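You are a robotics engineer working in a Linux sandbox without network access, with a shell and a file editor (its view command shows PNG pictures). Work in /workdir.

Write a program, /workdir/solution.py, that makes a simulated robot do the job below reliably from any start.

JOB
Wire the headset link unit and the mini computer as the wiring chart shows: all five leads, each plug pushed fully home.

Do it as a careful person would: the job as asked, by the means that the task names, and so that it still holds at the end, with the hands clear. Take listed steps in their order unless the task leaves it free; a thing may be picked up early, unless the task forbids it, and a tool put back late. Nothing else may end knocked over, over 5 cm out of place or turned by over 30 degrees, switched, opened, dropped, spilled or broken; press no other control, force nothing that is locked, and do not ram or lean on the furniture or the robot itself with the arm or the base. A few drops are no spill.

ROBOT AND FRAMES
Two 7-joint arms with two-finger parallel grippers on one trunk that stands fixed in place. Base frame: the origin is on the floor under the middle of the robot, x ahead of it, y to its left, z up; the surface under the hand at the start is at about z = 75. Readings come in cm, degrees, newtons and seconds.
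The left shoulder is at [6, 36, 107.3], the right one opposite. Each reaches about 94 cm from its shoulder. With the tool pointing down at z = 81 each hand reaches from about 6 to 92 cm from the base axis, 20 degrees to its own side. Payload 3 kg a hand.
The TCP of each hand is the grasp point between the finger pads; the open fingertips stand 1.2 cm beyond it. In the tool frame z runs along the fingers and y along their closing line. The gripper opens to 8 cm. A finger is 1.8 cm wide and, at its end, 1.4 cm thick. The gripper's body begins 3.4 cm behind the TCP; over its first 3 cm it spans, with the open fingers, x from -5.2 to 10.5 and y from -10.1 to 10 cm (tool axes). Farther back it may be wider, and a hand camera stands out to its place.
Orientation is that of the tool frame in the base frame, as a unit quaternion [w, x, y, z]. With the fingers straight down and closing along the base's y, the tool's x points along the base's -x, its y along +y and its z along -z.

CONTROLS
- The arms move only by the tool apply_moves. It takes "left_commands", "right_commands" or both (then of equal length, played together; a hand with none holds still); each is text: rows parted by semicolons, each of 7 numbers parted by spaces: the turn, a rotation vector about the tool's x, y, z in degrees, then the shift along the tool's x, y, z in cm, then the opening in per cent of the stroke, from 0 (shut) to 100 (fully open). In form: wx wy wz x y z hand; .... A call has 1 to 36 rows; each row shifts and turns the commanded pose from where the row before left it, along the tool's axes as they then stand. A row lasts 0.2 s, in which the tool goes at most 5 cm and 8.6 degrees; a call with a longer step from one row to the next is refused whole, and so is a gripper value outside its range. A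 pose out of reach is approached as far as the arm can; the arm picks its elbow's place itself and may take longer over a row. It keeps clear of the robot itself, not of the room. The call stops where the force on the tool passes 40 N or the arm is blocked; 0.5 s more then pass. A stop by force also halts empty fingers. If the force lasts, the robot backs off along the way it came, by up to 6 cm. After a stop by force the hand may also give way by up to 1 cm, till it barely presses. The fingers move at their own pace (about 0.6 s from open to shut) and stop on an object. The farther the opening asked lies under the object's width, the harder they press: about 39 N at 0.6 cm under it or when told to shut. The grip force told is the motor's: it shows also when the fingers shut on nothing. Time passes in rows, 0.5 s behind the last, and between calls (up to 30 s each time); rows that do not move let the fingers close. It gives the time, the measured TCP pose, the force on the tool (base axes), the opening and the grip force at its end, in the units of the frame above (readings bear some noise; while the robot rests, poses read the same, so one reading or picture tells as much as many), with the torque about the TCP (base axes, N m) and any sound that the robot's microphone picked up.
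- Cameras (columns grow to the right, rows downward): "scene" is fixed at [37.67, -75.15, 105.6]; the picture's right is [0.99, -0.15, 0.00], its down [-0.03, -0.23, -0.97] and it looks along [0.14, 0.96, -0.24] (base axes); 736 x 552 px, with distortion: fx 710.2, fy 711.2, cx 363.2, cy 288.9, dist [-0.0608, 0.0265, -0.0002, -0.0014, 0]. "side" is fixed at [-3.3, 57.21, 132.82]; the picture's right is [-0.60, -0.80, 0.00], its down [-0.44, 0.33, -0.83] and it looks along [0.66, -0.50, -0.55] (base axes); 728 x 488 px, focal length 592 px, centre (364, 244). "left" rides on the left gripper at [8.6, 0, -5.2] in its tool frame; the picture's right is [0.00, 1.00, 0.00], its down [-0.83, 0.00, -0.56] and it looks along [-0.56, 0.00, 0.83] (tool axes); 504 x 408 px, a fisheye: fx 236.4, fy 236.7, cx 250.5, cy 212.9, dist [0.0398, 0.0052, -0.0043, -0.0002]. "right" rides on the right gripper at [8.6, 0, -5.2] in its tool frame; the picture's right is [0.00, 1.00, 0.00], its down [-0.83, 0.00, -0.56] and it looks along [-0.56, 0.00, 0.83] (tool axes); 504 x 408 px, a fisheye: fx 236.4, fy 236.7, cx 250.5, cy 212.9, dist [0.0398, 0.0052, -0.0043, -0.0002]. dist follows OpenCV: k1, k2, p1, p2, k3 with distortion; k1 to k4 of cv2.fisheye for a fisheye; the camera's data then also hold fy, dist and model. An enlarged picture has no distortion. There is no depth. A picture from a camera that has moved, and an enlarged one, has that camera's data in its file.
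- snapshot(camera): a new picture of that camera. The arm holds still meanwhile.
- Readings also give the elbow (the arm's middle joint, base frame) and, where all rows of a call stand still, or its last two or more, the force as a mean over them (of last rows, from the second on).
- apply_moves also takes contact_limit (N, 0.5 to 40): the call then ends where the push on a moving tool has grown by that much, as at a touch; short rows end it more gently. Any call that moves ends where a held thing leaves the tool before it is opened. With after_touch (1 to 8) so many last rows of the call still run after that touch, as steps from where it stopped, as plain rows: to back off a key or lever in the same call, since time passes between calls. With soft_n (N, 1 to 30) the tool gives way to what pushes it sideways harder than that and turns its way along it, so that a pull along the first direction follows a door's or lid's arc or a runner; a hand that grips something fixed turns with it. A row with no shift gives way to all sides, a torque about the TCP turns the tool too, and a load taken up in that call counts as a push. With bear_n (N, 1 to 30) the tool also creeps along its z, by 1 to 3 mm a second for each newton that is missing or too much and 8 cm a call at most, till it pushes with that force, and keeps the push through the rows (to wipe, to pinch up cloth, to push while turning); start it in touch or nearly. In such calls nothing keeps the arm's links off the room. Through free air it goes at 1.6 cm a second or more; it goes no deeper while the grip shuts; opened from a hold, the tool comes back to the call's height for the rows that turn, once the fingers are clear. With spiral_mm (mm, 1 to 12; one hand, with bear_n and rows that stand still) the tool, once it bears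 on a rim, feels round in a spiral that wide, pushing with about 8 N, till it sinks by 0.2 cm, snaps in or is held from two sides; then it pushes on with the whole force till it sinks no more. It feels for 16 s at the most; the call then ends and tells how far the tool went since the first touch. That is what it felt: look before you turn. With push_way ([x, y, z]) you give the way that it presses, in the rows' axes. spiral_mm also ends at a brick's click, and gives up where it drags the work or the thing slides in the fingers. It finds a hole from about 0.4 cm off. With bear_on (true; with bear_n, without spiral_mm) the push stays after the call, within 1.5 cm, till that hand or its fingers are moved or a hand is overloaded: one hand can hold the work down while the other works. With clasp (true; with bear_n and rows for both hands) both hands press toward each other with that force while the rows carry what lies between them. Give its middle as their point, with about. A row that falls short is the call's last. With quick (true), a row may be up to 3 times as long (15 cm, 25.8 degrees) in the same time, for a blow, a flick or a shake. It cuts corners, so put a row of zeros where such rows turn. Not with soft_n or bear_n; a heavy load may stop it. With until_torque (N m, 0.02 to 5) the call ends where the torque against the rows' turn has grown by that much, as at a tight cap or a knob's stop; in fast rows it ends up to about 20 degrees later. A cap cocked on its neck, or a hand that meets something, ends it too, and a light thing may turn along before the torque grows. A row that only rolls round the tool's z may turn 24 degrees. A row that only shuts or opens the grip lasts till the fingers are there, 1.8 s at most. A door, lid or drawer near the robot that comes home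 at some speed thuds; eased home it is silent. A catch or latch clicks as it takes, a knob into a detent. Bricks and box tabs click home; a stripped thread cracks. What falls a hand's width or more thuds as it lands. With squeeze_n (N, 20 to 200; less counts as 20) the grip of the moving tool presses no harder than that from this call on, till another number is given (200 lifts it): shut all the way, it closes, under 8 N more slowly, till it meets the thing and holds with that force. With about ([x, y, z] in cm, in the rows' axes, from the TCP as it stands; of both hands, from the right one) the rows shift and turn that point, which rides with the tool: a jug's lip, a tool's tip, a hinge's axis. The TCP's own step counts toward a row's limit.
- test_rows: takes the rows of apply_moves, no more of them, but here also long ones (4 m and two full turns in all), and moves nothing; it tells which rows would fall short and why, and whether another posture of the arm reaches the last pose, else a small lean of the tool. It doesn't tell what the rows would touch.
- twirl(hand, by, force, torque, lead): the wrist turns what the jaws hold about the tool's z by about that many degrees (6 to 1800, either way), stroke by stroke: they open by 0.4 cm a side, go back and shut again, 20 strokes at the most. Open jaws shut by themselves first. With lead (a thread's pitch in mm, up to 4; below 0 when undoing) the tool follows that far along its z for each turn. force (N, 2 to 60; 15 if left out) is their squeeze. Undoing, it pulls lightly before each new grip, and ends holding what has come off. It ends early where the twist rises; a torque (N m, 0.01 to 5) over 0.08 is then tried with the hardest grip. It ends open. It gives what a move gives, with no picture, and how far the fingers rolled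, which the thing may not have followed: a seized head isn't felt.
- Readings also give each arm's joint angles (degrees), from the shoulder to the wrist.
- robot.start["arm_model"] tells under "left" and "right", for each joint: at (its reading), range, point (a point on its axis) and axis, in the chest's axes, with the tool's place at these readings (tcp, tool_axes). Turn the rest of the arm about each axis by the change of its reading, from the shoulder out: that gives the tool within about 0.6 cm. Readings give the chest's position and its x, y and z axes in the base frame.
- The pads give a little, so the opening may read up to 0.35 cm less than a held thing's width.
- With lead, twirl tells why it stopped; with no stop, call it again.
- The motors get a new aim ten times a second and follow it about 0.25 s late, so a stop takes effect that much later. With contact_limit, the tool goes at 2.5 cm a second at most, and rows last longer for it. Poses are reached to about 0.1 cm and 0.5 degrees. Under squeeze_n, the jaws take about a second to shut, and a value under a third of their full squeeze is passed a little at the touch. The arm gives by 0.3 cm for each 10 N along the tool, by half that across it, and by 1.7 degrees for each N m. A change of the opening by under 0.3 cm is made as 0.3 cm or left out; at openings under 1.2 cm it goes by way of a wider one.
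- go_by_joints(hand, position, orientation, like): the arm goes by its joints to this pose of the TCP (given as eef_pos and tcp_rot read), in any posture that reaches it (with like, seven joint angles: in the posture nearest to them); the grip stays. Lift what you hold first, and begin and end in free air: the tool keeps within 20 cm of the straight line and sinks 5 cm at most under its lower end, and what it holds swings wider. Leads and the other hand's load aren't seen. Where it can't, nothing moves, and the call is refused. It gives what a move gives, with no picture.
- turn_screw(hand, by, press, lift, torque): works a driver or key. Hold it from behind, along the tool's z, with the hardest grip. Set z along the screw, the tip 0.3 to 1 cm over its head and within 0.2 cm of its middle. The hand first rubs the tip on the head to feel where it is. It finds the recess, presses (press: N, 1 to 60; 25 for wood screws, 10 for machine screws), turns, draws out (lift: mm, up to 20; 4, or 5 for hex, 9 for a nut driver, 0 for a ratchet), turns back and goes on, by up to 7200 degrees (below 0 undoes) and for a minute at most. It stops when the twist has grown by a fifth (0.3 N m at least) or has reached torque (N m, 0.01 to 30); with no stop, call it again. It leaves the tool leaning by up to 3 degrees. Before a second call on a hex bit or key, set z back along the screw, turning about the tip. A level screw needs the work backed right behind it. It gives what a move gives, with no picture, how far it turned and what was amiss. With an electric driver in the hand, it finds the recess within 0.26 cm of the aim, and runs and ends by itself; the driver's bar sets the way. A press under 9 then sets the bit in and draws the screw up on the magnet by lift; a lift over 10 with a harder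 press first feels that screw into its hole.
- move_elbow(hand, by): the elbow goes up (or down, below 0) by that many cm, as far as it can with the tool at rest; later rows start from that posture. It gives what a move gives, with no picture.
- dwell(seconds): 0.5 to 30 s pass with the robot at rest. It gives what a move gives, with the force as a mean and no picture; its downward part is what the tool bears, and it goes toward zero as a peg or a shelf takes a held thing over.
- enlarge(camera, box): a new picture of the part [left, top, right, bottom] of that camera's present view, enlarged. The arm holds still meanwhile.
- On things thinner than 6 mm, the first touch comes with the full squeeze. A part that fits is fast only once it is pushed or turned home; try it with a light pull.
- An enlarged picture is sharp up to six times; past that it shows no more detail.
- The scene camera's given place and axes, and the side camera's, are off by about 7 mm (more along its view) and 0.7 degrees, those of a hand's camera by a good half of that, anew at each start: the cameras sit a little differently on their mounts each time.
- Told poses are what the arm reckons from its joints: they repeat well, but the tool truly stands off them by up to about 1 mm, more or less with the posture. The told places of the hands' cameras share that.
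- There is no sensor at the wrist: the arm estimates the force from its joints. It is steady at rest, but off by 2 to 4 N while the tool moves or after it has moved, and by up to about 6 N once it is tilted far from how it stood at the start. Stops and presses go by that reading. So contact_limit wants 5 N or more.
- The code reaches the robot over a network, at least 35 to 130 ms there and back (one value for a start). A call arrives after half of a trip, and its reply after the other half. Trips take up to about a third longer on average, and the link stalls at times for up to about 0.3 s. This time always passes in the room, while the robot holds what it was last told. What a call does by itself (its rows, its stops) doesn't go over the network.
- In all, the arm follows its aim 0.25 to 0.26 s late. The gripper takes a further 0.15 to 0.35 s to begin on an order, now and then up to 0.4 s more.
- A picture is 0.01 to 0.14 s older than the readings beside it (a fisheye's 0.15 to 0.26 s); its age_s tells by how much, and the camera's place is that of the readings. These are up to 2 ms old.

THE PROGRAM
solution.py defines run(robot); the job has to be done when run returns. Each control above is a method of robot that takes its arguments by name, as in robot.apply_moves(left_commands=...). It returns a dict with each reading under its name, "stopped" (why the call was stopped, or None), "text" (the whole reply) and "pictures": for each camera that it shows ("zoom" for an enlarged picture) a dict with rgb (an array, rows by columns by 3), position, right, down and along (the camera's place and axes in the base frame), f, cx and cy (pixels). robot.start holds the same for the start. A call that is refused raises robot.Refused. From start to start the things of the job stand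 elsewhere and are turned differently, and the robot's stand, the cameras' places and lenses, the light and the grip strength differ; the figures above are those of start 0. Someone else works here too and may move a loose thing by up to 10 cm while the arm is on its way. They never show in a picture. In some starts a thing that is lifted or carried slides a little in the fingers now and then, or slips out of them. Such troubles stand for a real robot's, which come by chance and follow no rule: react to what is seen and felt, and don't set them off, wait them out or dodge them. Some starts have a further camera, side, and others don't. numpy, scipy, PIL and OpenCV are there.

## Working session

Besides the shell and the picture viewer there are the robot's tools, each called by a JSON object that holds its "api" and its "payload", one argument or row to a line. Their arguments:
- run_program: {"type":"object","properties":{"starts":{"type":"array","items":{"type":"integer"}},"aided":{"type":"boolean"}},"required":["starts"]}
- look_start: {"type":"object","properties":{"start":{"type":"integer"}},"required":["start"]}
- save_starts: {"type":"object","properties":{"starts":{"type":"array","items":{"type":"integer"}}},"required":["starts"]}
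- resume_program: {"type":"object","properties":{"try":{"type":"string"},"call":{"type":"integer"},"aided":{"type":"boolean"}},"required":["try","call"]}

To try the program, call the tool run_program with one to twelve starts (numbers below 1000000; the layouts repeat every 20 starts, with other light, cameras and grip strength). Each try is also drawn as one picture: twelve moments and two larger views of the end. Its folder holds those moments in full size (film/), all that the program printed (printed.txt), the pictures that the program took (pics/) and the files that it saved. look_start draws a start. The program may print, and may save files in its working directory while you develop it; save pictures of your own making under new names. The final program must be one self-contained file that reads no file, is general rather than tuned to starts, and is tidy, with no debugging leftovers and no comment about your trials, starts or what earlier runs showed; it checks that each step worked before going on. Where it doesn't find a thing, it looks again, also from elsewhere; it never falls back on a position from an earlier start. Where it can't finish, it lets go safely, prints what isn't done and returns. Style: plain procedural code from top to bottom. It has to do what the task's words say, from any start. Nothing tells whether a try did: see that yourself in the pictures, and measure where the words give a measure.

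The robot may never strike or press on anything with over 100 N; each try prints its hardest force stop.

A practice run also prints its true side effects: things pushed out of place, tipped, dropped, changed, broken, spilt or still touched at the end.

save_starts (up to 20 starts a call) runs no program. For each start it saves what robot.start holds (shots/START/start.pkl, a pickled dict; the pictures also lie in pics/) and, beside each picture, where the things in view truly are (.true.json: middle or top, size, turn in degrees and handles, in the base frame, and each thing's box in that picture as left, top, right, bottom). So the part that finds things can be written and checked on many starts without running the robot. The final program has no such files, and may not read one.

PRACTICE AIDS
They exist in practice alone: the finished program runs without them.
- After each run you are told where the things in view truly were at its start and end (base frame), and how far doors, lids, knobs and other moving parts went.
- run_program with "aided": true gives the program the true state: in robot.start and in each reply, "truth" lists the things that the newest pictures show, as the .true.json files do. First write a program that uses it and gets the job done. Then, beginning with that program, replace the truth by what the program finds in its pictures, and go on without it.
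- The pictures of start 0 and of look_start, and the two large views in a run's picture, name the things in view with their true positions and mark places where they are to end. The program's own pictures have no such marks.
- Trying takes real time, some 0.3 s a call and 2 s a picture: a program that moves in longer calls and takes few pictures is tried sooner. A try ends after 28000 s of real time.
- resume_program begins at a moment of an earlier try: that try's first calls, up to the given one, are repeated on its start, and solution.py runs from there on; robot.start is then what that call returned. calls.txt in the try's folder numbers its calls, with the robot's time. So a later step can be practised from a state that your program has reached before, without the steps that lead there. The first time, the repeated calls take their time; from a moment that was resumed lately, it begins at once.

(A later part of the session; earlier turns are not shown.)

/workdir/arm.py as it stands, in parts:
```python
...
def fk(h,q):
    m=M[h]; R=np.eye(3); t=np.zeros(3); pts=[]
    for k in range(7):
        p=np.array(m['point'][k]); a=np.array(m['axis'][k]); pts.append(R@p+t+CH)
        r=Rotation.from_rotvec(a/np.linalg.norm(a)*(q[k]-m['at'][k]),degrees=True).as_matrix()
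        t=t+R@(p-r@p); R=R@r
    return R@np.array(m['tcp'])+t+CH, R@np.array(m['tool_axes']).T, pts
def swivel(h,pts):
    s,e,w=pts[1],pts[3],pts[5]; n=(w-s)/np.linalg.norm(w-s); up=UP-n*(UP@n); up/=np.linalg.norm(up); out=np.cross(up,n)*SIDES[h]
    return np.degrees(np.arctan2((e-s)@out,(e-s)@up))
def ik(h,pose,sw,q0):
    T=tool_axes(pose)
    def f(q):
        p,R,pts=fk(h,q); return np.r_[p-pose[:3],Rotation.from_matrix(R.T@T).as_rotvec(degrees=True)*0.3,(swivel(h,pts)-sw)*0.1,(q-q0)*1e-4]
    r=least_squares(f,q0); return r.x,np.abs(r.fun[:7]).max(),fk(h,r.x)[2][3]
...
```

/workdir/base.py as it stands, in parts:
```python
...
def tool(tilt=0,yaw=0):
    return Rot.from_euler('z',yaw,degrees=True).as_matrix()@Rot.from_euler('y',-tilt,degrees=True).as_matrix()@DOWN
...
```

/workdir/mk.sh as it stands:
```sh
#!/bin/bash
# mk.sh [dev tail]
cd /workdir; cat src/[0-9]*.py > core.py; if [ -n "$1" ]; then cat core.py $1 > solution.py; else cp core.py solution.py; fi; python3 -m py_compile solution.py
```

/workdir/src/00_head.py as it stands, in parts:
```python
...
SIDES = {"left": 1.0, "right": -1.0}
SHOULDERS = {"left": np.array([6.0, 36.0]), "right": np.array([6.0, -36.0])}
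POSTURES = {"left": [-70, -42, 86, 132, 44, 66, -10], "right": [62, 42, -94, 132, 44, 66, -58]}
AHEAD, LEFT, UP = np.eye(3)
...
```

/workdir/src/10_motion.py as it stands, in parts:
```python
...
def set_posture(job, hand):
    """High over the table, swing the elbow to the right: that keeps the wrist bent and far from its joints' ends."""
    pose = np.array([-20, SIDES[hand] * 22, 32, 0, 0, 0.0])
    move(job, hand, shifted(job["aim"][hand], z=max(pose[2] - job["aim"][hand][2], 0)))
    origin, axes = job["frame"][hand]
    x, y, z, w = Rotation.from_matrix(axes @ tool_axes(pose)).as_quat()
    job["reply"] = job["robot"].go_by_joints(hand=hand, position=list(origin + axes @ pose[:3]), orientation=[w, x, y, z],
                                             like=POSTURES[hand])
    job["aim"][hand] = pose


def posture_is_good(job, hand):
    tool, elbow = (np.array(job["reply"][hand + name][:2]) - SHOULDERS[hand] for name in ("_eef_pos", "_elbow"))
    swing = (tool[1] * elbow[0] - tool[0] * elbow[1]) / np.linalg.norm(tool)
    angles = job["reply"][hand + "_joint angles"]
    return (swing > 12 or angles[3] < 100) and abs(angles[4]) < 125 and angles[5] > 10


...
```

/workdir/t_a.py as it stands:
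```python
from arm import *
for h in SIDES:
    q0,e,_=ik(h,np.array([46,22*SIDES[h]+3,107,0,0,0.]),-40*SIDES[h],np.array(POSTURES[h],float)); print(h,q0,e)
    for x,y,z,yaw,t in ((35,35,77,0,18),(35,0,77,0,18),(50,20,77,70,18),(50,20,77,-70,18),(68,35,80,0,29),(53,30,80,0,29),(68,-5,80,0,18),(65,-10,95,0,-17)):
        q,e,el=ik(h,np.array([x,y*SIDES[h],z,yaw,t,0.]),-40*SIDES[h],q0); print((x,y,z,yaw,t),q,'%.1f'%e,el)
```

```bash
cd /workdir && cat src/40_leads.py src/50_grasp.py
```

```text
# ---------------------------------------------------------------- seeing the leads

def table_colour(views):
    """The table's colour in this camera: the grey against which the leads' hues are told."""
    points = plane_grid([-28, -36, 0], AHEAD, LEFT, 24, 72, 1.0)
    seen = np.concatenate([sample(view["rgb"], project(view, points)).reshape(-1, 3) for view in views])
    return np.median(seen[seen.sum(1) > 0], axis=0)


def mark_leads(view, grey):
    """Add to a view the mark of the lead that each pixel shows, 0 for none."""
    red, green, blue = np.moveaxis(cv2.GaussianBlur(view["rgb"].astype(np.float32), (0, 0), 0.8) / grey, 2, 0)
    chroma = (red - (green + blue) / 2 + 0.866j * (green - blue)) / (red + green + blue + 0.15)
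    hues, saturations = np.array(list(COLOURS.values())).T
    relative = chroma[..., None] * np.exp(-1j * np.radians(hues)) / saturations
    likeness = relative.real - abs(relative.imag)
    view["marks"] = np.where(likeness.max(2) > 0.48, likeness.argmax(2) + 1, 0).astype(np.uint8)
    view["tints"], view["shade"] = relative.real.astype(np.float32), np.log(red + green + blue + 0.15).astype(np.float32)
    return view


def marks_at(view, points):
    """The marks that the points show in a view, -1 outside of it."""
    columns, rows = np.round(project(view, points)).astype(int).T
    height, width = view["marks"].shape
    inside = (rows >= 0) & (rows < height) & (columns >= 0) & (columns < width)
    return np.where(inside, view["marks"][rows.clip(0, height - 1), columns.clip(0, width - 1)].astype(int), -1)


def carve(views, low, high):
    """The points of a box that show a lead in every view that holds them, and their marks."""
    points = np.stack(np.meshgrid(*(np.arange(a, b, VOXEL) for a, b in zip(low, high))), -1).reshape(-1, 3)
    for view in views:
        points = points[marks_at(view, points) != 0]
    seen = np.array([marks_at(view, points) for view in views])
    votes = np.array([(seen == mark).sum(0) for mark in MARKS.values()])
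    sure = votes.max(0) >= 2
    return points[sure], votes.argmax(0)[sure] + 1


def outline_distance(view, lead, pose, pixels):
    """How far, in cm at the plug, the pixels lie outside the outline of a plug's body."""
    corners = project(view, pose[:3] + CORNERS * (np.array(BODIES[lead]) / 2 - ROUNDING) @ turn(*pose[3:]).T) @ [1, 1j]
    edges = np.array([corners[a] - corners[a ^ bit] for a in range(8) for bit in (1, 2, 4)])
    normals = np.r_[1j * edges / (abs(edges) + 1e-9), np.exp(2j * np.pi * np.arange(16) / 16)].conj()
    beyond = ((pixels @ [1, 1j])[:, None] * normals).real - (corners[:, None] * normals).real.max(0)
    return beyond.max(1) * ((pose[:3] - view["place"]) @ view["axes"][:, 2]) / view["focal"][0] - ROUNDING


def lead_outline(view, lead, least_width=1):
    """The pixels on the edge of a lead's parts that are at least so many pixels wide, but for those next to another lead."""
    own = (view["marks"] == MARKS[lead]).astype(np.uint8)
    others = cv2.dilate(((view["marks"] > 0) & (own == 0)).astype(np.uint8), np.ones((5, 5)))
    own = cv2.morphologyEx(own, cv2.MORPH_CLOSE, np.ones((3, 3)))
    own = cv2.morphologyEx(own, cv2.MORPH_OPEN, np.ones((1, int(least_width) // 2 * 2 + 1)))
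    edge = cv2.morphologyEx(own, cv2.MORPH_GRADIENT, cv2.getStructuringElement(cv2.MORPH_CROSS, (3, 3)))
    return np.argwhere((edge > 0) & (others == 0))[:, ::-1].astype(float)


def fit_plug(views, lead, guess, spread, outlines=None):
    """The pose near the guess at which a plug's body fits the views, and the share of its outline that is seen there."""
    outlines = outlines or [lead_outline(view, lead) for view in views]

    def misses(pose, chosen, scale):
        distances = np.concatenate([outline_distance(view, lead, pose, pixels) for view, pixels in zip(views, chosen)])
        softened = np.sign(distances) * np.sqrt(np.log1p((distances / scale) ** 2))
        return np.r_[softened * np.sqrt(60 * len(views) / (len(distances) + 1)), (pose - guess) / spread]

    pose = np.array(guess, float)
    for reach, scale in ((0.6, 0.2), (0.3, 0.08), (0.15, 0.04), (0.08, None)):
        chosen = [pixels[abs(outline_distance(view, lead, pose, pixels)) < reach] for view, pixels in zip(views, outlines)]
        if scale:
            chosen = [pixels[::len(pixels) // 200 + 1] for pixels in chosen]
            pose = least_squares(misses, pose, args=(chosen, scale), x_scale=[1, 1, 1, 30, 30, 30], ftol=1e-4).x
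    bearings = [np.angle((pixels - project(view, pose[:3])) @ [1, 1j], deg=True) for view, pixels in zip(views, chosen)]
    return pose, np.mean([len(set(bearing // 15)) / 24 for bearing in bearings])


def top_edge(view, lead, pose):
    """Pixels on the far edge of a plug's top. The top mirrors the devices, so the edge may be only a faint step."""
    axes, (length, width, height) = turn(*pose[3:]), BODIES[lead]
    corner = pose[:3] + axes @ [length / 2 - ROUNDING, 0.3 - width / 2, height / 2 - 0.5]
    strip = project(view, plane_grid(corner, axes[:, 1], axes[:, 2], width - 0.6, 1.0, 0.01))
    tint, shade = (cv2.GaussianBlur(sample(image, strip).mean(1), (0, 0), 2.0).ravel()
                   for image in (np.ascontiguousarray(view["tints"][..., MARKS[lead] - 1]), view["shade"]))
    steps = np.maximum(-np.gradient(tint), 0) + abs(np.gradient(shade))
    offsets = np.arange(len(steps)) * 0.01 - 0.5
    camera = (view["place"] - pose[:3]) @ axes
    foreshortened = (length - 2 * ROUNDING) * (camera[2] - height / 2) / (-camera[0] - length / 2)
    peaks = (steps >= np.roll(steps, 1)) & (steps >= np.roll(steps, -1)) & (offsets > -max(foreshortened - 0.15, 0.1))
    return strip[np.argmax(peaks * np.minimum(steps, 0.03) * np.exp(-(offsets / 0.25) ** 2))]


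def fit_held_plug(view, lead, guess):
    """The pose of a plug that is seen from behind, by the lower part of its back and by its top; None if it is gone."""
    pose, (length, width, height) = guess, BODIES[lead]
    pixels = lead_outline(view, lead, 0.92 * view["focal"][0] / (np.linalg.norm(guess[:3] - view["place"]) - length / 2))
    for _ in range(2):
        lower = pixels[pixels[:, 1] < project(view, pose[:3] + turn(*pose[3:]) @ [-length / 2, 0, 0.25])[1]]
        pose, _ = fit_plug([view], lead, pose, [0.12, 0.1, 0.4, 0.5, 0.2, 1], [lower])
    edge = top_edge(view, lead, pose)
    pose, support = fit_plug([view], lead, pose, [0.05, 0.1, 0.4, 0.5, 5, 1], [np.vstack([lower, edge, edge])])
    back = pose[:3] + (CORNERS * [0, width / 2 - 0.3, height / 2 - 0.25] - AHEAD * length / 2) @ turn(*pose[3:]).T
    return pose if support > 0.4 and np.mean(marks_at(view, back) == MARKS[lead]) > 0.6 else None


def plug_kernel(lead, yaw):
    """Seen from above: a filled body with room round it and a cable behind it."""
    x, y = np.meshgrid(*[np.arange(-16, 17) * VOXEL] * 2, indexing="ij")
    along, across, _ = np.moveaxis(np.dstack([x, y, 0 * x]) @ turn(yaw), 2, 0)
    outside = np.maximum(abs(along) - BODIES[lead][0] / 2, abs(across) - BODIES[lead][1] / 2)
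    cable = (along < -1.6) & (along > -3.0) & (abs(across) < 0.25)
    room = (outside > 0.15) & (outside < 0.7) & ((along > 0) | (abs(across) > 0.5))
    return sum(weight * part / part.sum() for weight, part in ((1.0, outside < -0.1), (0.2, cable), (-0.5, room)))


def views_of(views, place):
    return [view for view in views if (marks_at(view, around(place, 1.5)) >= 0).all()]


def find_sitting_plug(views, lead, socket, points):
    """The pose of the lead's plug if it sits in the socket, else None."""
    guess = np.r_[socket_place(socket) - AHEAD * (BODIES[lead][0] / 2 + 0.1), 0, 0, 0]
    if (np.linalg.norm(points - guess[:3], axis=1) < 0.6).sum() < 50 or len(views_of(views, guess[:3])) < 2:
        return None
    pose, support = fit_plug(views_of(views, guess[:3]), lead, guess, [0.5, 0.03, 0.02, 0.5, 0.2, 0.5])
    return pose if support > 0.4 else None


def find_loose_plugs(views, lead, points, count):
    """The poses of up to `count` plugs, given the points of their lead."""
    plugs = []
    for _ in range(4):
        if len(plugs) == count or len(points) < 100:
            break
        low = points.min(0)[:2] - 1
        cells = np.round((points[:, :2] - low) / VOXEL).astype(int)
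        footprint = np.zeros(cells.max(0) + 6, np.float32)
        footprint[tuple(cells.T)] = 1
        yaws = np.arange(-180, 180, 10)
        scores = np.array([cv2.filter2D(footprint, -1, plug_kernel(lead, yaw), borderType=cv2.BORDER_CONSTANT) for yaw in yaws])
        k, *cell = np.unravel_index(scores.argmax(), scores.shape)
        if scores.max() < 0.55:
            break
        place = low + np.array(cell) * VOXEL
        height = max(np.median(points[np.linalg.norm(points[:, :2] - place, axis=1) < 0.8, 2]) - 0.4, 0.6)
        holding = views_of(views, [*place, height]) or views
        fits = [fit_plug(holding, lead, np.array([*place, height, yaws[k], 0, roll]), [1, 1, 1, 20, 15, 15]) for roll in (0, 90)]
        pose, support = fits[int(fits[1][1] > fits[0][1] + 0.08)]
        if support > 0.55 and len(holding) > 1:
            plugs.append(pose)
        points = points[~is_plug(holding, lead, pose, points) & (np.linalg.norm(points[:, :2] - place, axis=1) > 0.8)]
    return plugs


def is_plug(views, lead, pose, points):
    """Which points lie within the plug's outline in every view that holds them."""
    inside = np.linalg.norm(points - pose[:3], axis=1) < 8
    for view in views:
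        near = points[inside]
        inside[inside] = (outline_distance(view, lead, pose, project(view, near)) < 0.18) | (marks_at(view, near) < 0)
    return inside


def read_scene(views, low, high):
    """The plugs in sockets, the loose plugs and the cables' points in a box."""
    points, marks = carve(views, low, high)
    scene = {"sitting": {}, "loose": {}, "plugs": []}
    for lead, mark in MARKS.items():
        sitting = {socket: find_sitting_plug(views, lead, socket, points[marks == mark]) for socket in WIRING[lead]}
        sitting = {socket: pose for socket, pose in sitting.items() if pose is not None}
        free = marks == mark
        for pose in sitting.values():
            free &= ~is_plug(views, lead, pose, points) & (np.linalg.norm(points - pose[:3] - AHEAD, axis=1) > 1.8)
        scene["sitting"][lead], scene["loose"][lead] = sitting, find_loose_plugs(views, lead, points[free], 2 - len(sitting))
        scene["plugs"] += [(lead, pose) for pose in (*sitting.values(), *scene["loose"][lead])]
    cable = ~np.any([is_plug(views, lead, pose, points) for lead, pose in scene["plugs"]] + [points[:, 0] > -0.6], axis=0)
    return {**scene, "cables": points[cable], "marks": marks[cable]}


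def plugs_of(scene, lead):
    return [pose for name, pose in scene["plugs"] if name == lead]


def survey(job, hand, right, left, back=0.0):
    """Look down from three places on the table between two y."""
    middle, views = (right + left) / 2, []
    if not posture_is_good(job, hand):
        set_posture(job, hand)
    for x, y in ((-22 - back, middle + 8 * SIDES[hand]), (-13 - back, middle), (-22 - back, middle - 8 * SIDES[hand])):
        travel(job, hand, viewing_pose(np.array([x, y, 27]), 0, np.degrees(np.arctan2(-x - back, 22)) - 48))
        views.append(look(job, hand, [[a, b, z] for a, z in ((-32 - back, 0), (-back, 5)) for b in (right, left)]))
    if hand not in job["grey"]:
        job["grey"][hand] = table_colour(views)
    scene = read_scene([mark_leads(view, job["grey"][hand]) for view in views], [-34 - back, right, 0.1], [-0.1, left, 7])
    job["last seen"].update({lead: plugs_of(scene, lead) for lead in WIRING if len(plugs_of(scene, lead)) == 2})
    return scene


def survey_lead(job, hand, lead):
    """Survey the place where a lead was last seen, and farther round if a plug is not there."""
    ys = [pose[1] for pose in job["last seen"].get(lead, [])] or [socket_place(name)[1] for name in WIRING[lead]]
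    best = None
    for right, left, back in ((-9, 9, 0), (-18, 18, 0), (-15, 15, 9), (0, 32, 0), (-32, 0, 0)):
        limits = np.clip([min(ys) + right, max(ys) + left], SIDES[hand] * 12 - 40, SIDES[hand] * 12 + 40)
        scene = survey(job, hand, *limits, back)
        if best is None or len(plugs_of(scene, lead)) > len(plugs_of(best, lead)):
            best = scene
        if len(plugs_of(best, lead)) == 2:
            break
    return best


# ---------------------------------------------------------------- choosing a grasp

def box_points(low, high, spacing):
    """Points on the surface of a box."""
    grid = np.stack(np.meshgrid(*(np.linspace(a, b, int((b - a) / s) + 2) for a, b, s in zip(low, high, spacing)), indexing="ij"), -1)
    surface = np.ones(grid.shape[:3], bool)
    surface[1:-1, 1:-1, 1:-1] = False
    return grid[surface]


def fixture_points():
    """The devices, their brackets, and the right border of the work area, past which other things stand."""
    parts = [box_points([-26, -44.5, 0], [8, -43.5, 11.5], (1, 1, 0.5))]
    for right, left, height, _ in DEVICES.values():
        middle = (right + left) / 2
        parts += [box_points([0, right, 0], [DEVICE_DEPTH, left, height], (1.2, 0.7, 0.3)),
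                  box_points([-2.1, middle - 1.1, 0], [0, middle + 1.1, 0.7], (0.5, 0.5, 1))]
    return np.vstack(parts)


def plug_points(lead, pose):
    """A plug with its sleeve and its pin."""
    half = np.array(BODIES[lead]) / 2
    pin = [half[0] + PINS[lead], SOCKETS[WIRING[lead][0]][1] / 2, 0.3]
    parts = ((-half, half), ([-half[0] - 1, -0.35, -0.35], [0, 0.35, 0.35]), ([0, -pin[1], -pin[2]], pin))
    return pose[:3] + np.vstack([box_points(low, high, (0.4,) * 3) for low, high in parts]) @ turn(*pose[3:]).T


def room(pose, opening, points):
    """The distances from the points to the fingertips (with the gap between them) and to the rest of the hand.

    Each part counts with all that lies behind it along the fingers, so the way there is covered too.
    """
    if not len(points):
        return 9.0, 9.0
    x, y, z = ((points - pose[:3]) @ tool_axes(pose)).T
    parts = ((-0.9, 0.9, opening / 2 + 1.4, 1.2), (-1.05, 1.05, opening / 2 + 1.95, -0.6), (-1.05, 1.05, opening / 2 + 2.45, -1.5),
             (-2.0, 2.0, 10.1, -3.3), (-5.2, 0.0, 1.7, -4.5), (0.0, 10.5, 1.5, -4.7))
    distances = [np.maximum.reduce([x0 - x, x - x1, abs(y) - half, z - end]).min() for x0, x1, half, end in parts]
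    return distances[0], min(distances[1:])


def grip_pose(point, yaw, tilt):
    """The pose that takes a point between the pads, as deep as the table allows."""
    pose = np.array([*point, yaw, tilt, 0])
    lowest = 0.15 + 1.2 * np.cos(np.radians(tilt)) + 0.9 * abs(np.sin(np.radians(tilt)))
    return backed_off(pose, max((lowest - point[2]) / np.cos(np.radians(tilt)), 0.4))


def obstacles(scene, near, but=None):
    """The hard things round a place, except for one plug."""
    plugs = [plug_points(lead, pose) for lead, pose in scene["plugs"] if pose is not but]
    points = np.vstack([fixture_points()] + plugs)
    return points[np.linalg.norm(points[:, :2] - near[:2], axis=1) < 14]


def lying_pose(lead, pose):
    """A plug that is seen to lie about flat on the table does lie flat on it."""
    if pose[2] < BODIES[lead][2] / 2 + 0.3 and abs(pose[4]) < 7:
        return np.array([*pose[:2], BODIES[lead][2] / 2, pose[3], 0, 0])
    return pose


def plan_grasps(scene, lead, seen, socket):
    """The ways to take a plug so that it can be pushed into the socket, the best first."""
    plug = lying_pose(lead, seen)
    axes, (length, width, _) = turn(*plug[3:]), BODIES[lead]
    hard, at_socket = obstacles(scene, plug, but=seen), obstacles({"plugs": []}, socket_place(socket))
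    along, across, _ = ((scene["cables"] - plug[:3]) @ axes).T
    own = (scene["marks"] == MARKS[lead]) & (along > -4.5) & (along < 2) & (abs(across) < np.where(along < -1.8, 0.8, width / 2 + 0.3))
    cables = scene["cables"][~own & (np.hypot(along, across) < 12)]
    best = {}
    for tilt, behind in itertools.product((18, 12, 6, 0, 24, 29), (2.0, 1.6, 2.4)):
        point = plug[:3] + axes[:, 0] * (length / 2 - behind)
        upright = grip_pose(point, plug[3], np.clip(tilt + plug[4], -15, 30))
        pushing = np.r_[socket_place(socket) + (upright[:3] - plug[:3]) @ axes - AHEAD * length / 2, 0, upright[4] - plug[4], 0]
        if min(room(pushing, width + 0.7, at_socket)) < 0.25 or not -10 < pushing[4] < 36:
            continue
        for skew, (spare, aside) in itertools.product((0, 13, -13, 26, -26), ((1.6, 0), (1.0, 0), (0.5, 0), (1.2, 0.35), (1.2, -0.35))):
            pose = grip_pose(point + axes[:, 1] * aside, plug[3] + skew, upright[4])
            opening = width / np.cos(np.radians(skew)) + 2 * np.tan(np.radians(abs(skew))) + spare
            free, (tips, rest) = min(room(pose, opening, hard)), room(pose, opening, cables)
            cost = 0.012 * abs(tilt - 18) + 0.02 * abs(skew) + 0.3 * abs(behind - 2 + abs(skew) / 50) + 0.3 * (1.6 - spare + 2 * abs(aside))
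            score = min(free, 0.6) + 2 * min(tips, 0.3) + 0.15 * np.clip(rest, -1.5, 0) - (tips <= 0) - cost
            if free > 0.15 and score > best.get((tilt, skew), {"score": -99})["score"]:
                best[tilt, skew] = {"pose": pose, "opening": opening, "score": score, "clean": tips > 0, "plug": plug,
                                    "point": point, "pushing": pushing}
    return sorted(best.values(), key=lambda grasp: -grasp["score"])


def plan_pinch(scene, lead, plug):
    """The best way to take the cable a little behind a plug, or None."""
    own = scene["cables"][scene["marks"] == MARKS[lead]]
    hard, axes = obstacles(scene, plug), turn(*plug[3:])
    point, way, best = plug[:3] - 2.5 * axes[:, 0], -axes[:, 0], None
    for count in range(12):
        near = own[np.linalg.norm((own - point - way) * [1, 1, 0.5], axis=1) < 0.8]
        if len(near) < 4:
            point = point + way
            continue
        way = (near.mean(0) - point) / np.linalg.norm(near.mean(0) - point)
        point = near.mean(0)
        along, across, _ = ((scene["cables"] - point) @ turn(np.degrees(np.arctan2(-way[1], -way[0])))).T
        cables = scene["cables"][((scene["marks"] != MARKS[lead]) | (abs(across) > 0.7)) & (np.hypot(along, across) < 12)]
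        for skew, opening in itertools.product((0, 25, -25, 50, -50), (2.0, 1.3)):
            yaw = np.degrees(np.arctan2(-way[1], -way[0])) + skew
            pose = np.array([*point[:2], max(point[2] + 0.3, 1.25), yaw, 0, 0])
            opening += 1.8 * np.tan(np.radians(abs(skew)))
            free, (tips, _) = min(room(pose, opening, hard)), room(pose, opening, cables)
            score = min(free, 0.6) + 2 * min(tips, 0.3) - 0.08 * count - 0.015 * abs(skew) + 0.1 * opening
            if free > 0.15 and tips > 0 and abs(yaw) < 100 and (best is None or score > best["score"]):
                best = {"pose": pose, "opening": opening, "score": score, "way": way}
    return best
```

```bash
cd /workdir && python3 t_a.py
```

```text
left [-47. -42.  55. 140.  36.  71. -14.] 3.769229012817732e-06
(35, 35, 77, 0, 18) [ 53.  41. -53. 173. -38. -48.  46.] 0.0 [ 26.  20. 128.]
(35, 0, 77, 0, 18) [-56. -50. 128. 139.  82.  20.   3.] 0.0 [ -4.  10. 124.]
(50, 20, 77, 70, 18) [-90. -49. 126. 136.  52.  28.  65.] 0.0 [ 13.   9. 124.]
(50, 20, 77, -70, 18) [ -96.  -47.  121.  138.   98.   48. -121.] 0.0 [ 16.  11. 126.]
(68, 35, 80, 0, 29) [-123.  -54.  129.  116.  105.   26.  -70.] 0.0 [ 27.  16. 122.]
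(53, 30, 80, 0, 29) [-98. -47. 121. 140. 125.  24. -81.] 0.0 [ 16.  11. 126.]
(68, -5, 80, 0, 18) [-108.  -63.  135.   87.   48.   35.   12.] 0.0 [ 21.   9. 116.]
(65, -10, 95, 0, -17) [-133.  -70.  137.   30.   47.  102.   28.] 0.0 [ 32.  17. 113.]
right [ 270.   41. -239.  137.  -36.   71.   52.] 3.5864953681397085e-05
(35, 35, 77, 0, 18) [ 132.  -41. -128.  173.   40.  -49.  -42.] 0.0 [ 27. -50. 128.]
(35, 0, 77, 0, 18) [ 346.   47. -301.  139.  -98.   48.  123.] 0.0 [ 33. -35. 126.]
(50, 20, 77, 70, 18) [ 308.   50. -308.  138.  -82.   20.   -2.] 0.0 [ 28. -54. 124.]
(50, 20, 77, -70, 18) [ 321.   47. -301.  133.  -82.   57.  151.] 0.0 [ 31. -47. 126.]
(68, 35, 80, 0, 29) [ 306.   54. -309.  116. -106.   27.   72.] 0.0 [ 28. -56. 122.]
(53, 30, 80, 0, 29) [ 293.   46. -299.  142. -124.   33.   96.] 0.0 [ 23. -56. 127.]
(68, -5, 80, 0, 18) [ 360.   63. -314.   85.  -72.   48.   74.] 0.0 [ 37. -30. 117.]
(65, -10, 95, 0, -17) [ 382.   69. -317.   33.  -28.   98.   44.] 0.0 [ 33. -19. 113.]
```

```bash
cd /workdir && python3 - <<'E'
import re
p='src/00_head.py'; s=open(p).read()
s=s.replace('POSTURES = {"left": [-70, -42, 86, 132, 44, 66, -10], "right": [62, 42, -94, 132, 44, 66, -58]}','POSTURE = [-60, -42, 72, 136, 40, 68, -12]')
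open(p,'w').write(s)
p='src/10_motion.py'; s=open(p).read()
s=s.replace('like=POSTURES[hand])','like=POSTURE)').replace('swing the elbow to the right: that','swing the elbow inward: that')
s=s.replace('swing = (tool[1] * elbow[0] - tool[0] * elbow[1]) / np.linalg.norm(tool)','swing = SIDES[hand] * (tool[1] * elbow[0] - tool[0] * elbow[1]) / np.linalg.norm(tool)')
open(p,'w').write(s)
E
./mk.sh dev2.py && cat > t_a.py <<'E'
from arm import *
for h in SIDES:
    p,R,pts=fk(h,POSTURE); print(h,p,pts[3],swivel(h,pts))
    q0,e,_=ik(h,np.array([46,22*SIDES[h]+3,107,0,0,0.]),-40,np.array(POSTURE,float)); print(h,q0,e)
    for x,y,z,yaw,t in ((35,35,77,0,18),(35,0,77,0,18),(50,20,77,70,18),(50,20,77,-70,18),(68,35,80,0,29),(53,30,80,0,29),(68,-5,80,0,18),(65,-10,95,0,-17),(48,38,105,0,0)):
        q,e,el=ik(h,np.array([x,y*SIDES[h],z,yaw,t,0.]),-40,q0); print((x,y,z,yaw,t),q,'%.1f'%e,el)
E
python3 t_a.py | tail -11
```

```text
right [ 49. -22. 102.] [  3. -15. 132.] -43.28817019867222
right [-44. -41.  59. 137.  36.  71.  -6.] 2.42818179714277e-06
(35, 35, 77, 0, 18) [-111.  -62.  -38.  242.  -73.   20.  -54.] 0.0 [ 10. -11. 128.]
(35, 0, 77, 0, 18) [-56. -50. 128. 139.  82.  20.   3.] 0.0 [ -4. -10. 124.]
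(50, 20, 77, 70, 18) [ -96.  -47.  121.  138.   98.   48. -121.] 0.0 [ 16. -11. 126.]
(50, 20, 77, -70, 18) [-90. -49. 126. 136.  52.  28.  65.] 0.0 [ 13.  -9. 124.]
(68, 35, 80, 0, 29) [-124.  -54.  129.  116.  105.   26.  -70.] 0.0 [ 27. -16. 122.]
(53, 30, 80, 0, 29) [-98. -47. 121. 140. 125.  24. -81.] 0.0 [ 17. -11. 126.]
(68, -5, 80, 0, 18) [-108.  -63.  135.   87.   48.   35.   12.] 0.0 [ 21.  -9. 116.]
(65, -10, 95, 0, -17) [-133.  -70.  137.   31.   48.  102.   28.] 0.0 [ 32. -16. 113.]
(48, 38, 105, 0, 0) [-68. -42.  59. 141.  38.  68. -33.] 0.0 [  6. -17. 134.]
```

{"api": "run_program", "payload": {
  "starts": [0,8,6,19]
}}

```text
start 0: the program ran to its end; ended at 497 s after 376 calls; force stops 0; side effects: none; picture: runs/013_start0/film.png
truly, at the start (base frame, cm): red lead middle [38.8, 37.4, 75.2]; red plug middle [49.9, 38.6, 75.6], turned -100.0 degrees; red plug middle [48.9, 32.5, 75.6], turned -100.0 degrees; purple lead middle [44.6, 17.9, 75.4]; purple plug middle [53.6, 24.7, 75.6], turned -67.0 degrees; purple plug middle [55.7, 18.9, 75.6], turned -69.0 degrees; blue lead middle [48.5, 13.5, 75.3]; blue plug middle [59.6, 12.8, 75.5], turned -109.0 degrees; blue plug middle [57.6, 6.9, 75.5], turned -109.0 degrees; yellow lead middle [38.1, -1.4, 75.4]; yellow plug middle [49.4, 0.2, 75.7], turned -94.0 degrees; yellow plug middle [48.7, -5.7, 75.7], turned -98.0 degrees; green lead middle [41.8, -9.4, 75.3]; green plug middle [52.7, -12.7, 75.6], turned -121.0 degrees; green plug middle [49.6, -18.0, 75.6], turned -123.0 degrees; wiring chart middle [86.6, 13.8, 92.8], turned -90.0 degrees
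truly, at the end (base frame, cm): red lead middle [54.4, 32.0, 77.2]; red plug middle [64.9, 36.5, 79.2], turned -90.0 degrees; red plug middle [65.0, 27.6, 79.2], turned -90.0 degrees; purple lead middle [54.5, 17.2, 77.3]; purple plug middle [64.9, 23.0, 79.2], turned -90.0 degrees; purple plug middle [64.9, 11.5, 79.2], turned -90.0 degrees; blue lead middle [54.6, 12.8, 77.2]; blue plug middle [64.9, 18.4, 79.2], turned -90.0 degrees; blue plug middle [64.9, 7.1, 79.2], turned -90.0 degrees; yellow lead middle [54.5, -7.4, 77.2]; yellow plug middle [65.1, -1.7, 79.2], turned -90.0 degrees; yellow plug middle [65.1, -13.0, 79.2], turned -90.0 degrees; green lead middle [55.5, -15.9, 77.2]; green plug middle [65.2, -6.1, 79.2], turned -90.0 degrees; green plug middle [65.2, -25.8, 79.2], turned -90.0 degrees; sorter panel middle [61.0, -42.6, 81.1], turned 0.0 degrees
All five leads are plugged home.

start 8: the program ran to its end; ended at 526 s after 409 calls; force stops 8, the hardest at 66 N; side effects: none; picture: runs/013_start8/film.png
truly, at the start (base frame, cm): red lead middle [54.3, 35.1, 75.3]; red plug middle [65.4, 33.2, 75.6], turned -116.0 degrees; red plug middle [62.7, 27.6, 75.6], turned -116.0 degrees; purple lead middle [54.8, 9.6, 75.3]; purple plug middle [62.6, 17.6, 75.6], turned -57.0 degrees; purple plug middle [64.9, 13.5, 75.6], turned -55.0 degrees; blue lead middle [56.3, 3.6, 75.4]; blue plug middle [66.9, 7.6, 75.5], turned -85.0 degrees; blue plug middle [67.2, 1.4, 75.5], turned -87.0 degrees; yellow lead middle [49.7, -11.4, 75.3]; yellow plug middle [60.9, -9.1, 75.7], turned -94.0 degrees; yellow plug middle [60.4, -15.3, 75.7], turned -94.0 degrees; green lead middle [50.7, -27.7, 75.3]; green plug middle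 [58.8, -19.6, 75.6], turned -61.0 degrees; green plug middle [61.8, -25.1, 75.6], turned -61.0 degrees; sorter panel middle [66.0, -47.7, 81.1], turned 0.0 degrees
truly, at the end (base frame, cm): red lead middle [59.4, 26.9, 77.2]; red plug middle [70.0, 31.5, 79.2], turned -89.0 degrees; red plug middle [70.0, 22.6, 79.2], turned -90.0 degrees; purple lead middle [59.6, 11.6, 77.3]; purple plug middle [69.9, 18.0, 79.2], turned -90.0 degrees; purple plug middle [69.9, 6.5, 79.2], turned -90.0 degrees; blue lead middle [59.6, 7.7, 77.2]; blue plug middle [69.9, 13.4, 79.2], turned -90.0 degrees; blue plug middle [69.9, 2.1, 79.2], turned -90.0 degrees; yellow lead middle [59.5, -12.3, 77.2]; yellow plug middle [70.1, -6.7, 79.2], turned -90.0 degrees; yellow plug middle [70.1, -18.0, 79.2], turned -91.0 degrees; green lead middle [62.9, -20.8, 83.6]; green plug middle [70.1, -11.1, 79.2], turned -90.0 degrees; green plug middle [70.1, -30.8, 79.2], turned -91.0 degrees; sorter panel middle [66.0, -47.7, 81.1], turned 0.0 degrees
All five leads are plugged home.

start 6: the program ran to its end; ended at 462 s after 365 calls; force stops 0; side effects: none; picture: runs/013_start6/film.png
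truly, at the start (base frame, cm): red lead middle [39.8, 19.8, 75.3]; red plug middle [51.1, 20.1, 75.6], turned -105.0 degrees; red plug middle [49.5, 14.1, 75.6], turned -105.0 degrees; purple lead middle [25.1, 2.3, 75.1]; purple plug middle [33.6, 9.6, 75.6], turned -65.0 degrees; purple plug middle [36.2, 4.0, 75.6], turned -65.0 degrees; blue lead middle [39.7, -9.0, 75.2]; blue plug middle [48.3, -8.7, 75.5], turned -74.0 degrees; blue plug middle [50.0, -14.6, 75.5], turned -74.0 degrees; yellow lead middle [28.7, -8.6, 75.3]; yellow plug middle [39.5, -12.1, 75.7], turned -124.0 degrees; yellow plug middle [36.1, -17.3, 75.7], turned -124.0 degrees; green lead middle [36.5, -27.6, 75.3]; green plug middle [47.8, -25.6, 75.6], turned -96.0 degrees; green plug middle [47.2, -31.8, 75.6], turned -96.0 degrees; sorter panel middle [51.0, -52.6, 81.1], turned 0.0 degrees
truly, at the end (base frame, cm): red lead middle [44.4, 22.1, 77.2]; red plug middle [55.0, 26.5, 79.2], turned -89.0 degrees; red plug middle [55.0, 17.6, 79.2], turned -90.0 degrees; purple lead middle [44.5, 7.2, 77.2]; purple plug middle [54.9, 13.0, 79.2], turned -90.0 degrees; purple plug middle [54.9, 1.5, 79.2], turned -90.0 degrees; blue lead middle [45.7, 6.1, 77.2]; blue plug middle [54.9, 8.4, 79.2], turned -90.0 degrees; blue plug middle [54.9, -2.9, 79.2], turned -90.0 degrees; yellow lead middle [44.5, -17.3, 77.2]; yellow plug middle [55.1, -11.7, 79.2], turned -90.0 degrees; yellow plug middle [55.1, -23.0, 79.2], turned -90.0 degrees; green lead middle [45.5, -25.9, 77.2]; green plug middle [55.2, -16.1, 79.2], turned -90.0 degrees; green plug middle [55.2, -35.8, 79.2], turned -90.0 degrees; sorter panel middle [51.0, -52.6, 81.1], turned 0.0 degrees
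All five leads are plugged home.

start 19: the program ran to its end; ended at 468 s after 366 calls; force stops 0; side effects: none; picture: runs/013_start19/film.png
truly, at the start (base frame, cm): red lead middle [41.7, 17.6, 75.3]; red plug middle [48.1, 26.4, 75.6], turned -52.0 degrees; red plug middle [52.6, 21.7, 75.7], turned -60.0 degrees; purple lead middle [43.5, 14.9, 75.5]; purple plug middle [54.6, 13.3, 75.6], turned -115.0 degrees; purple plug middle [52.0, 7.6, 75.6], turned -114.0 degrees; blue lead middle [50.3, -5.1, 75.3]; blue plug middle [58.8, 0.3, 75.5], turned -57.0 degrees; blue plug middle [62.1, -4.9, 75.5], turned -57.0 degrees; yellow lead middle [35.7, -14.3, 75.1]; yellow plug middle [45.9, -9.3, 75.7], turned -80.0 degrees; yellow plug middle [47.0, -15.4, 75.7], turned -80.0 degrees; green lead middle [46.8, -36.1, 75.3]; green plug middle [55.1, -28.1, 75.6], turned -62.0 degrees; green plug middle [58.0, -33.6, 75.6], turned -62.0 degrees; sorter panel middle [61.0, -52.6, 81.1], turned 0.0 degrees
truly, at the end (base frame, cm): red lead middle [55.2, 19.1, 77.3]; red plug middle [65.0, 26.5, 79.2], turned -90.0 degrees; red plug middle [65.0, 17.6, 79.2], turned -90.0 degrees; purple lead middle [54.7, 8.3, 77.4]; purple plug middle [64.9, 13.0, 79.2], turned -90.0 degrees; purple plug middle [64.9, 1.6, 79.2], turned -92.0 degrees; blue lead middle [55.0, 4.9, 77.2]; blue plug middle [64.9, 8.4, 79.2], turned -90.0 degrees; blue plug middle [64.9, -2.9, 79.2], turned -91.0 degrees; yellow lead middle [54.5, -17.3, 77.1]; yellow plug middle [65.2, -11.7, 79.2], turned -90.0 degrees; yellow plug middle [65.1, -23.0, 79.2], turned -90.0 degrees; green lead middle [55.5, -25.9, 77.2]; green plug middle [65.2, -16.1, 79.2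], turned -90.0 degrees; green plug middle [65.2, -35.8, 79.2], turned -90.0 degrees; sorter panel middle [61.0, -52.6, 81.1], turned 0.0 degrees
All five leads are plugged home.
```

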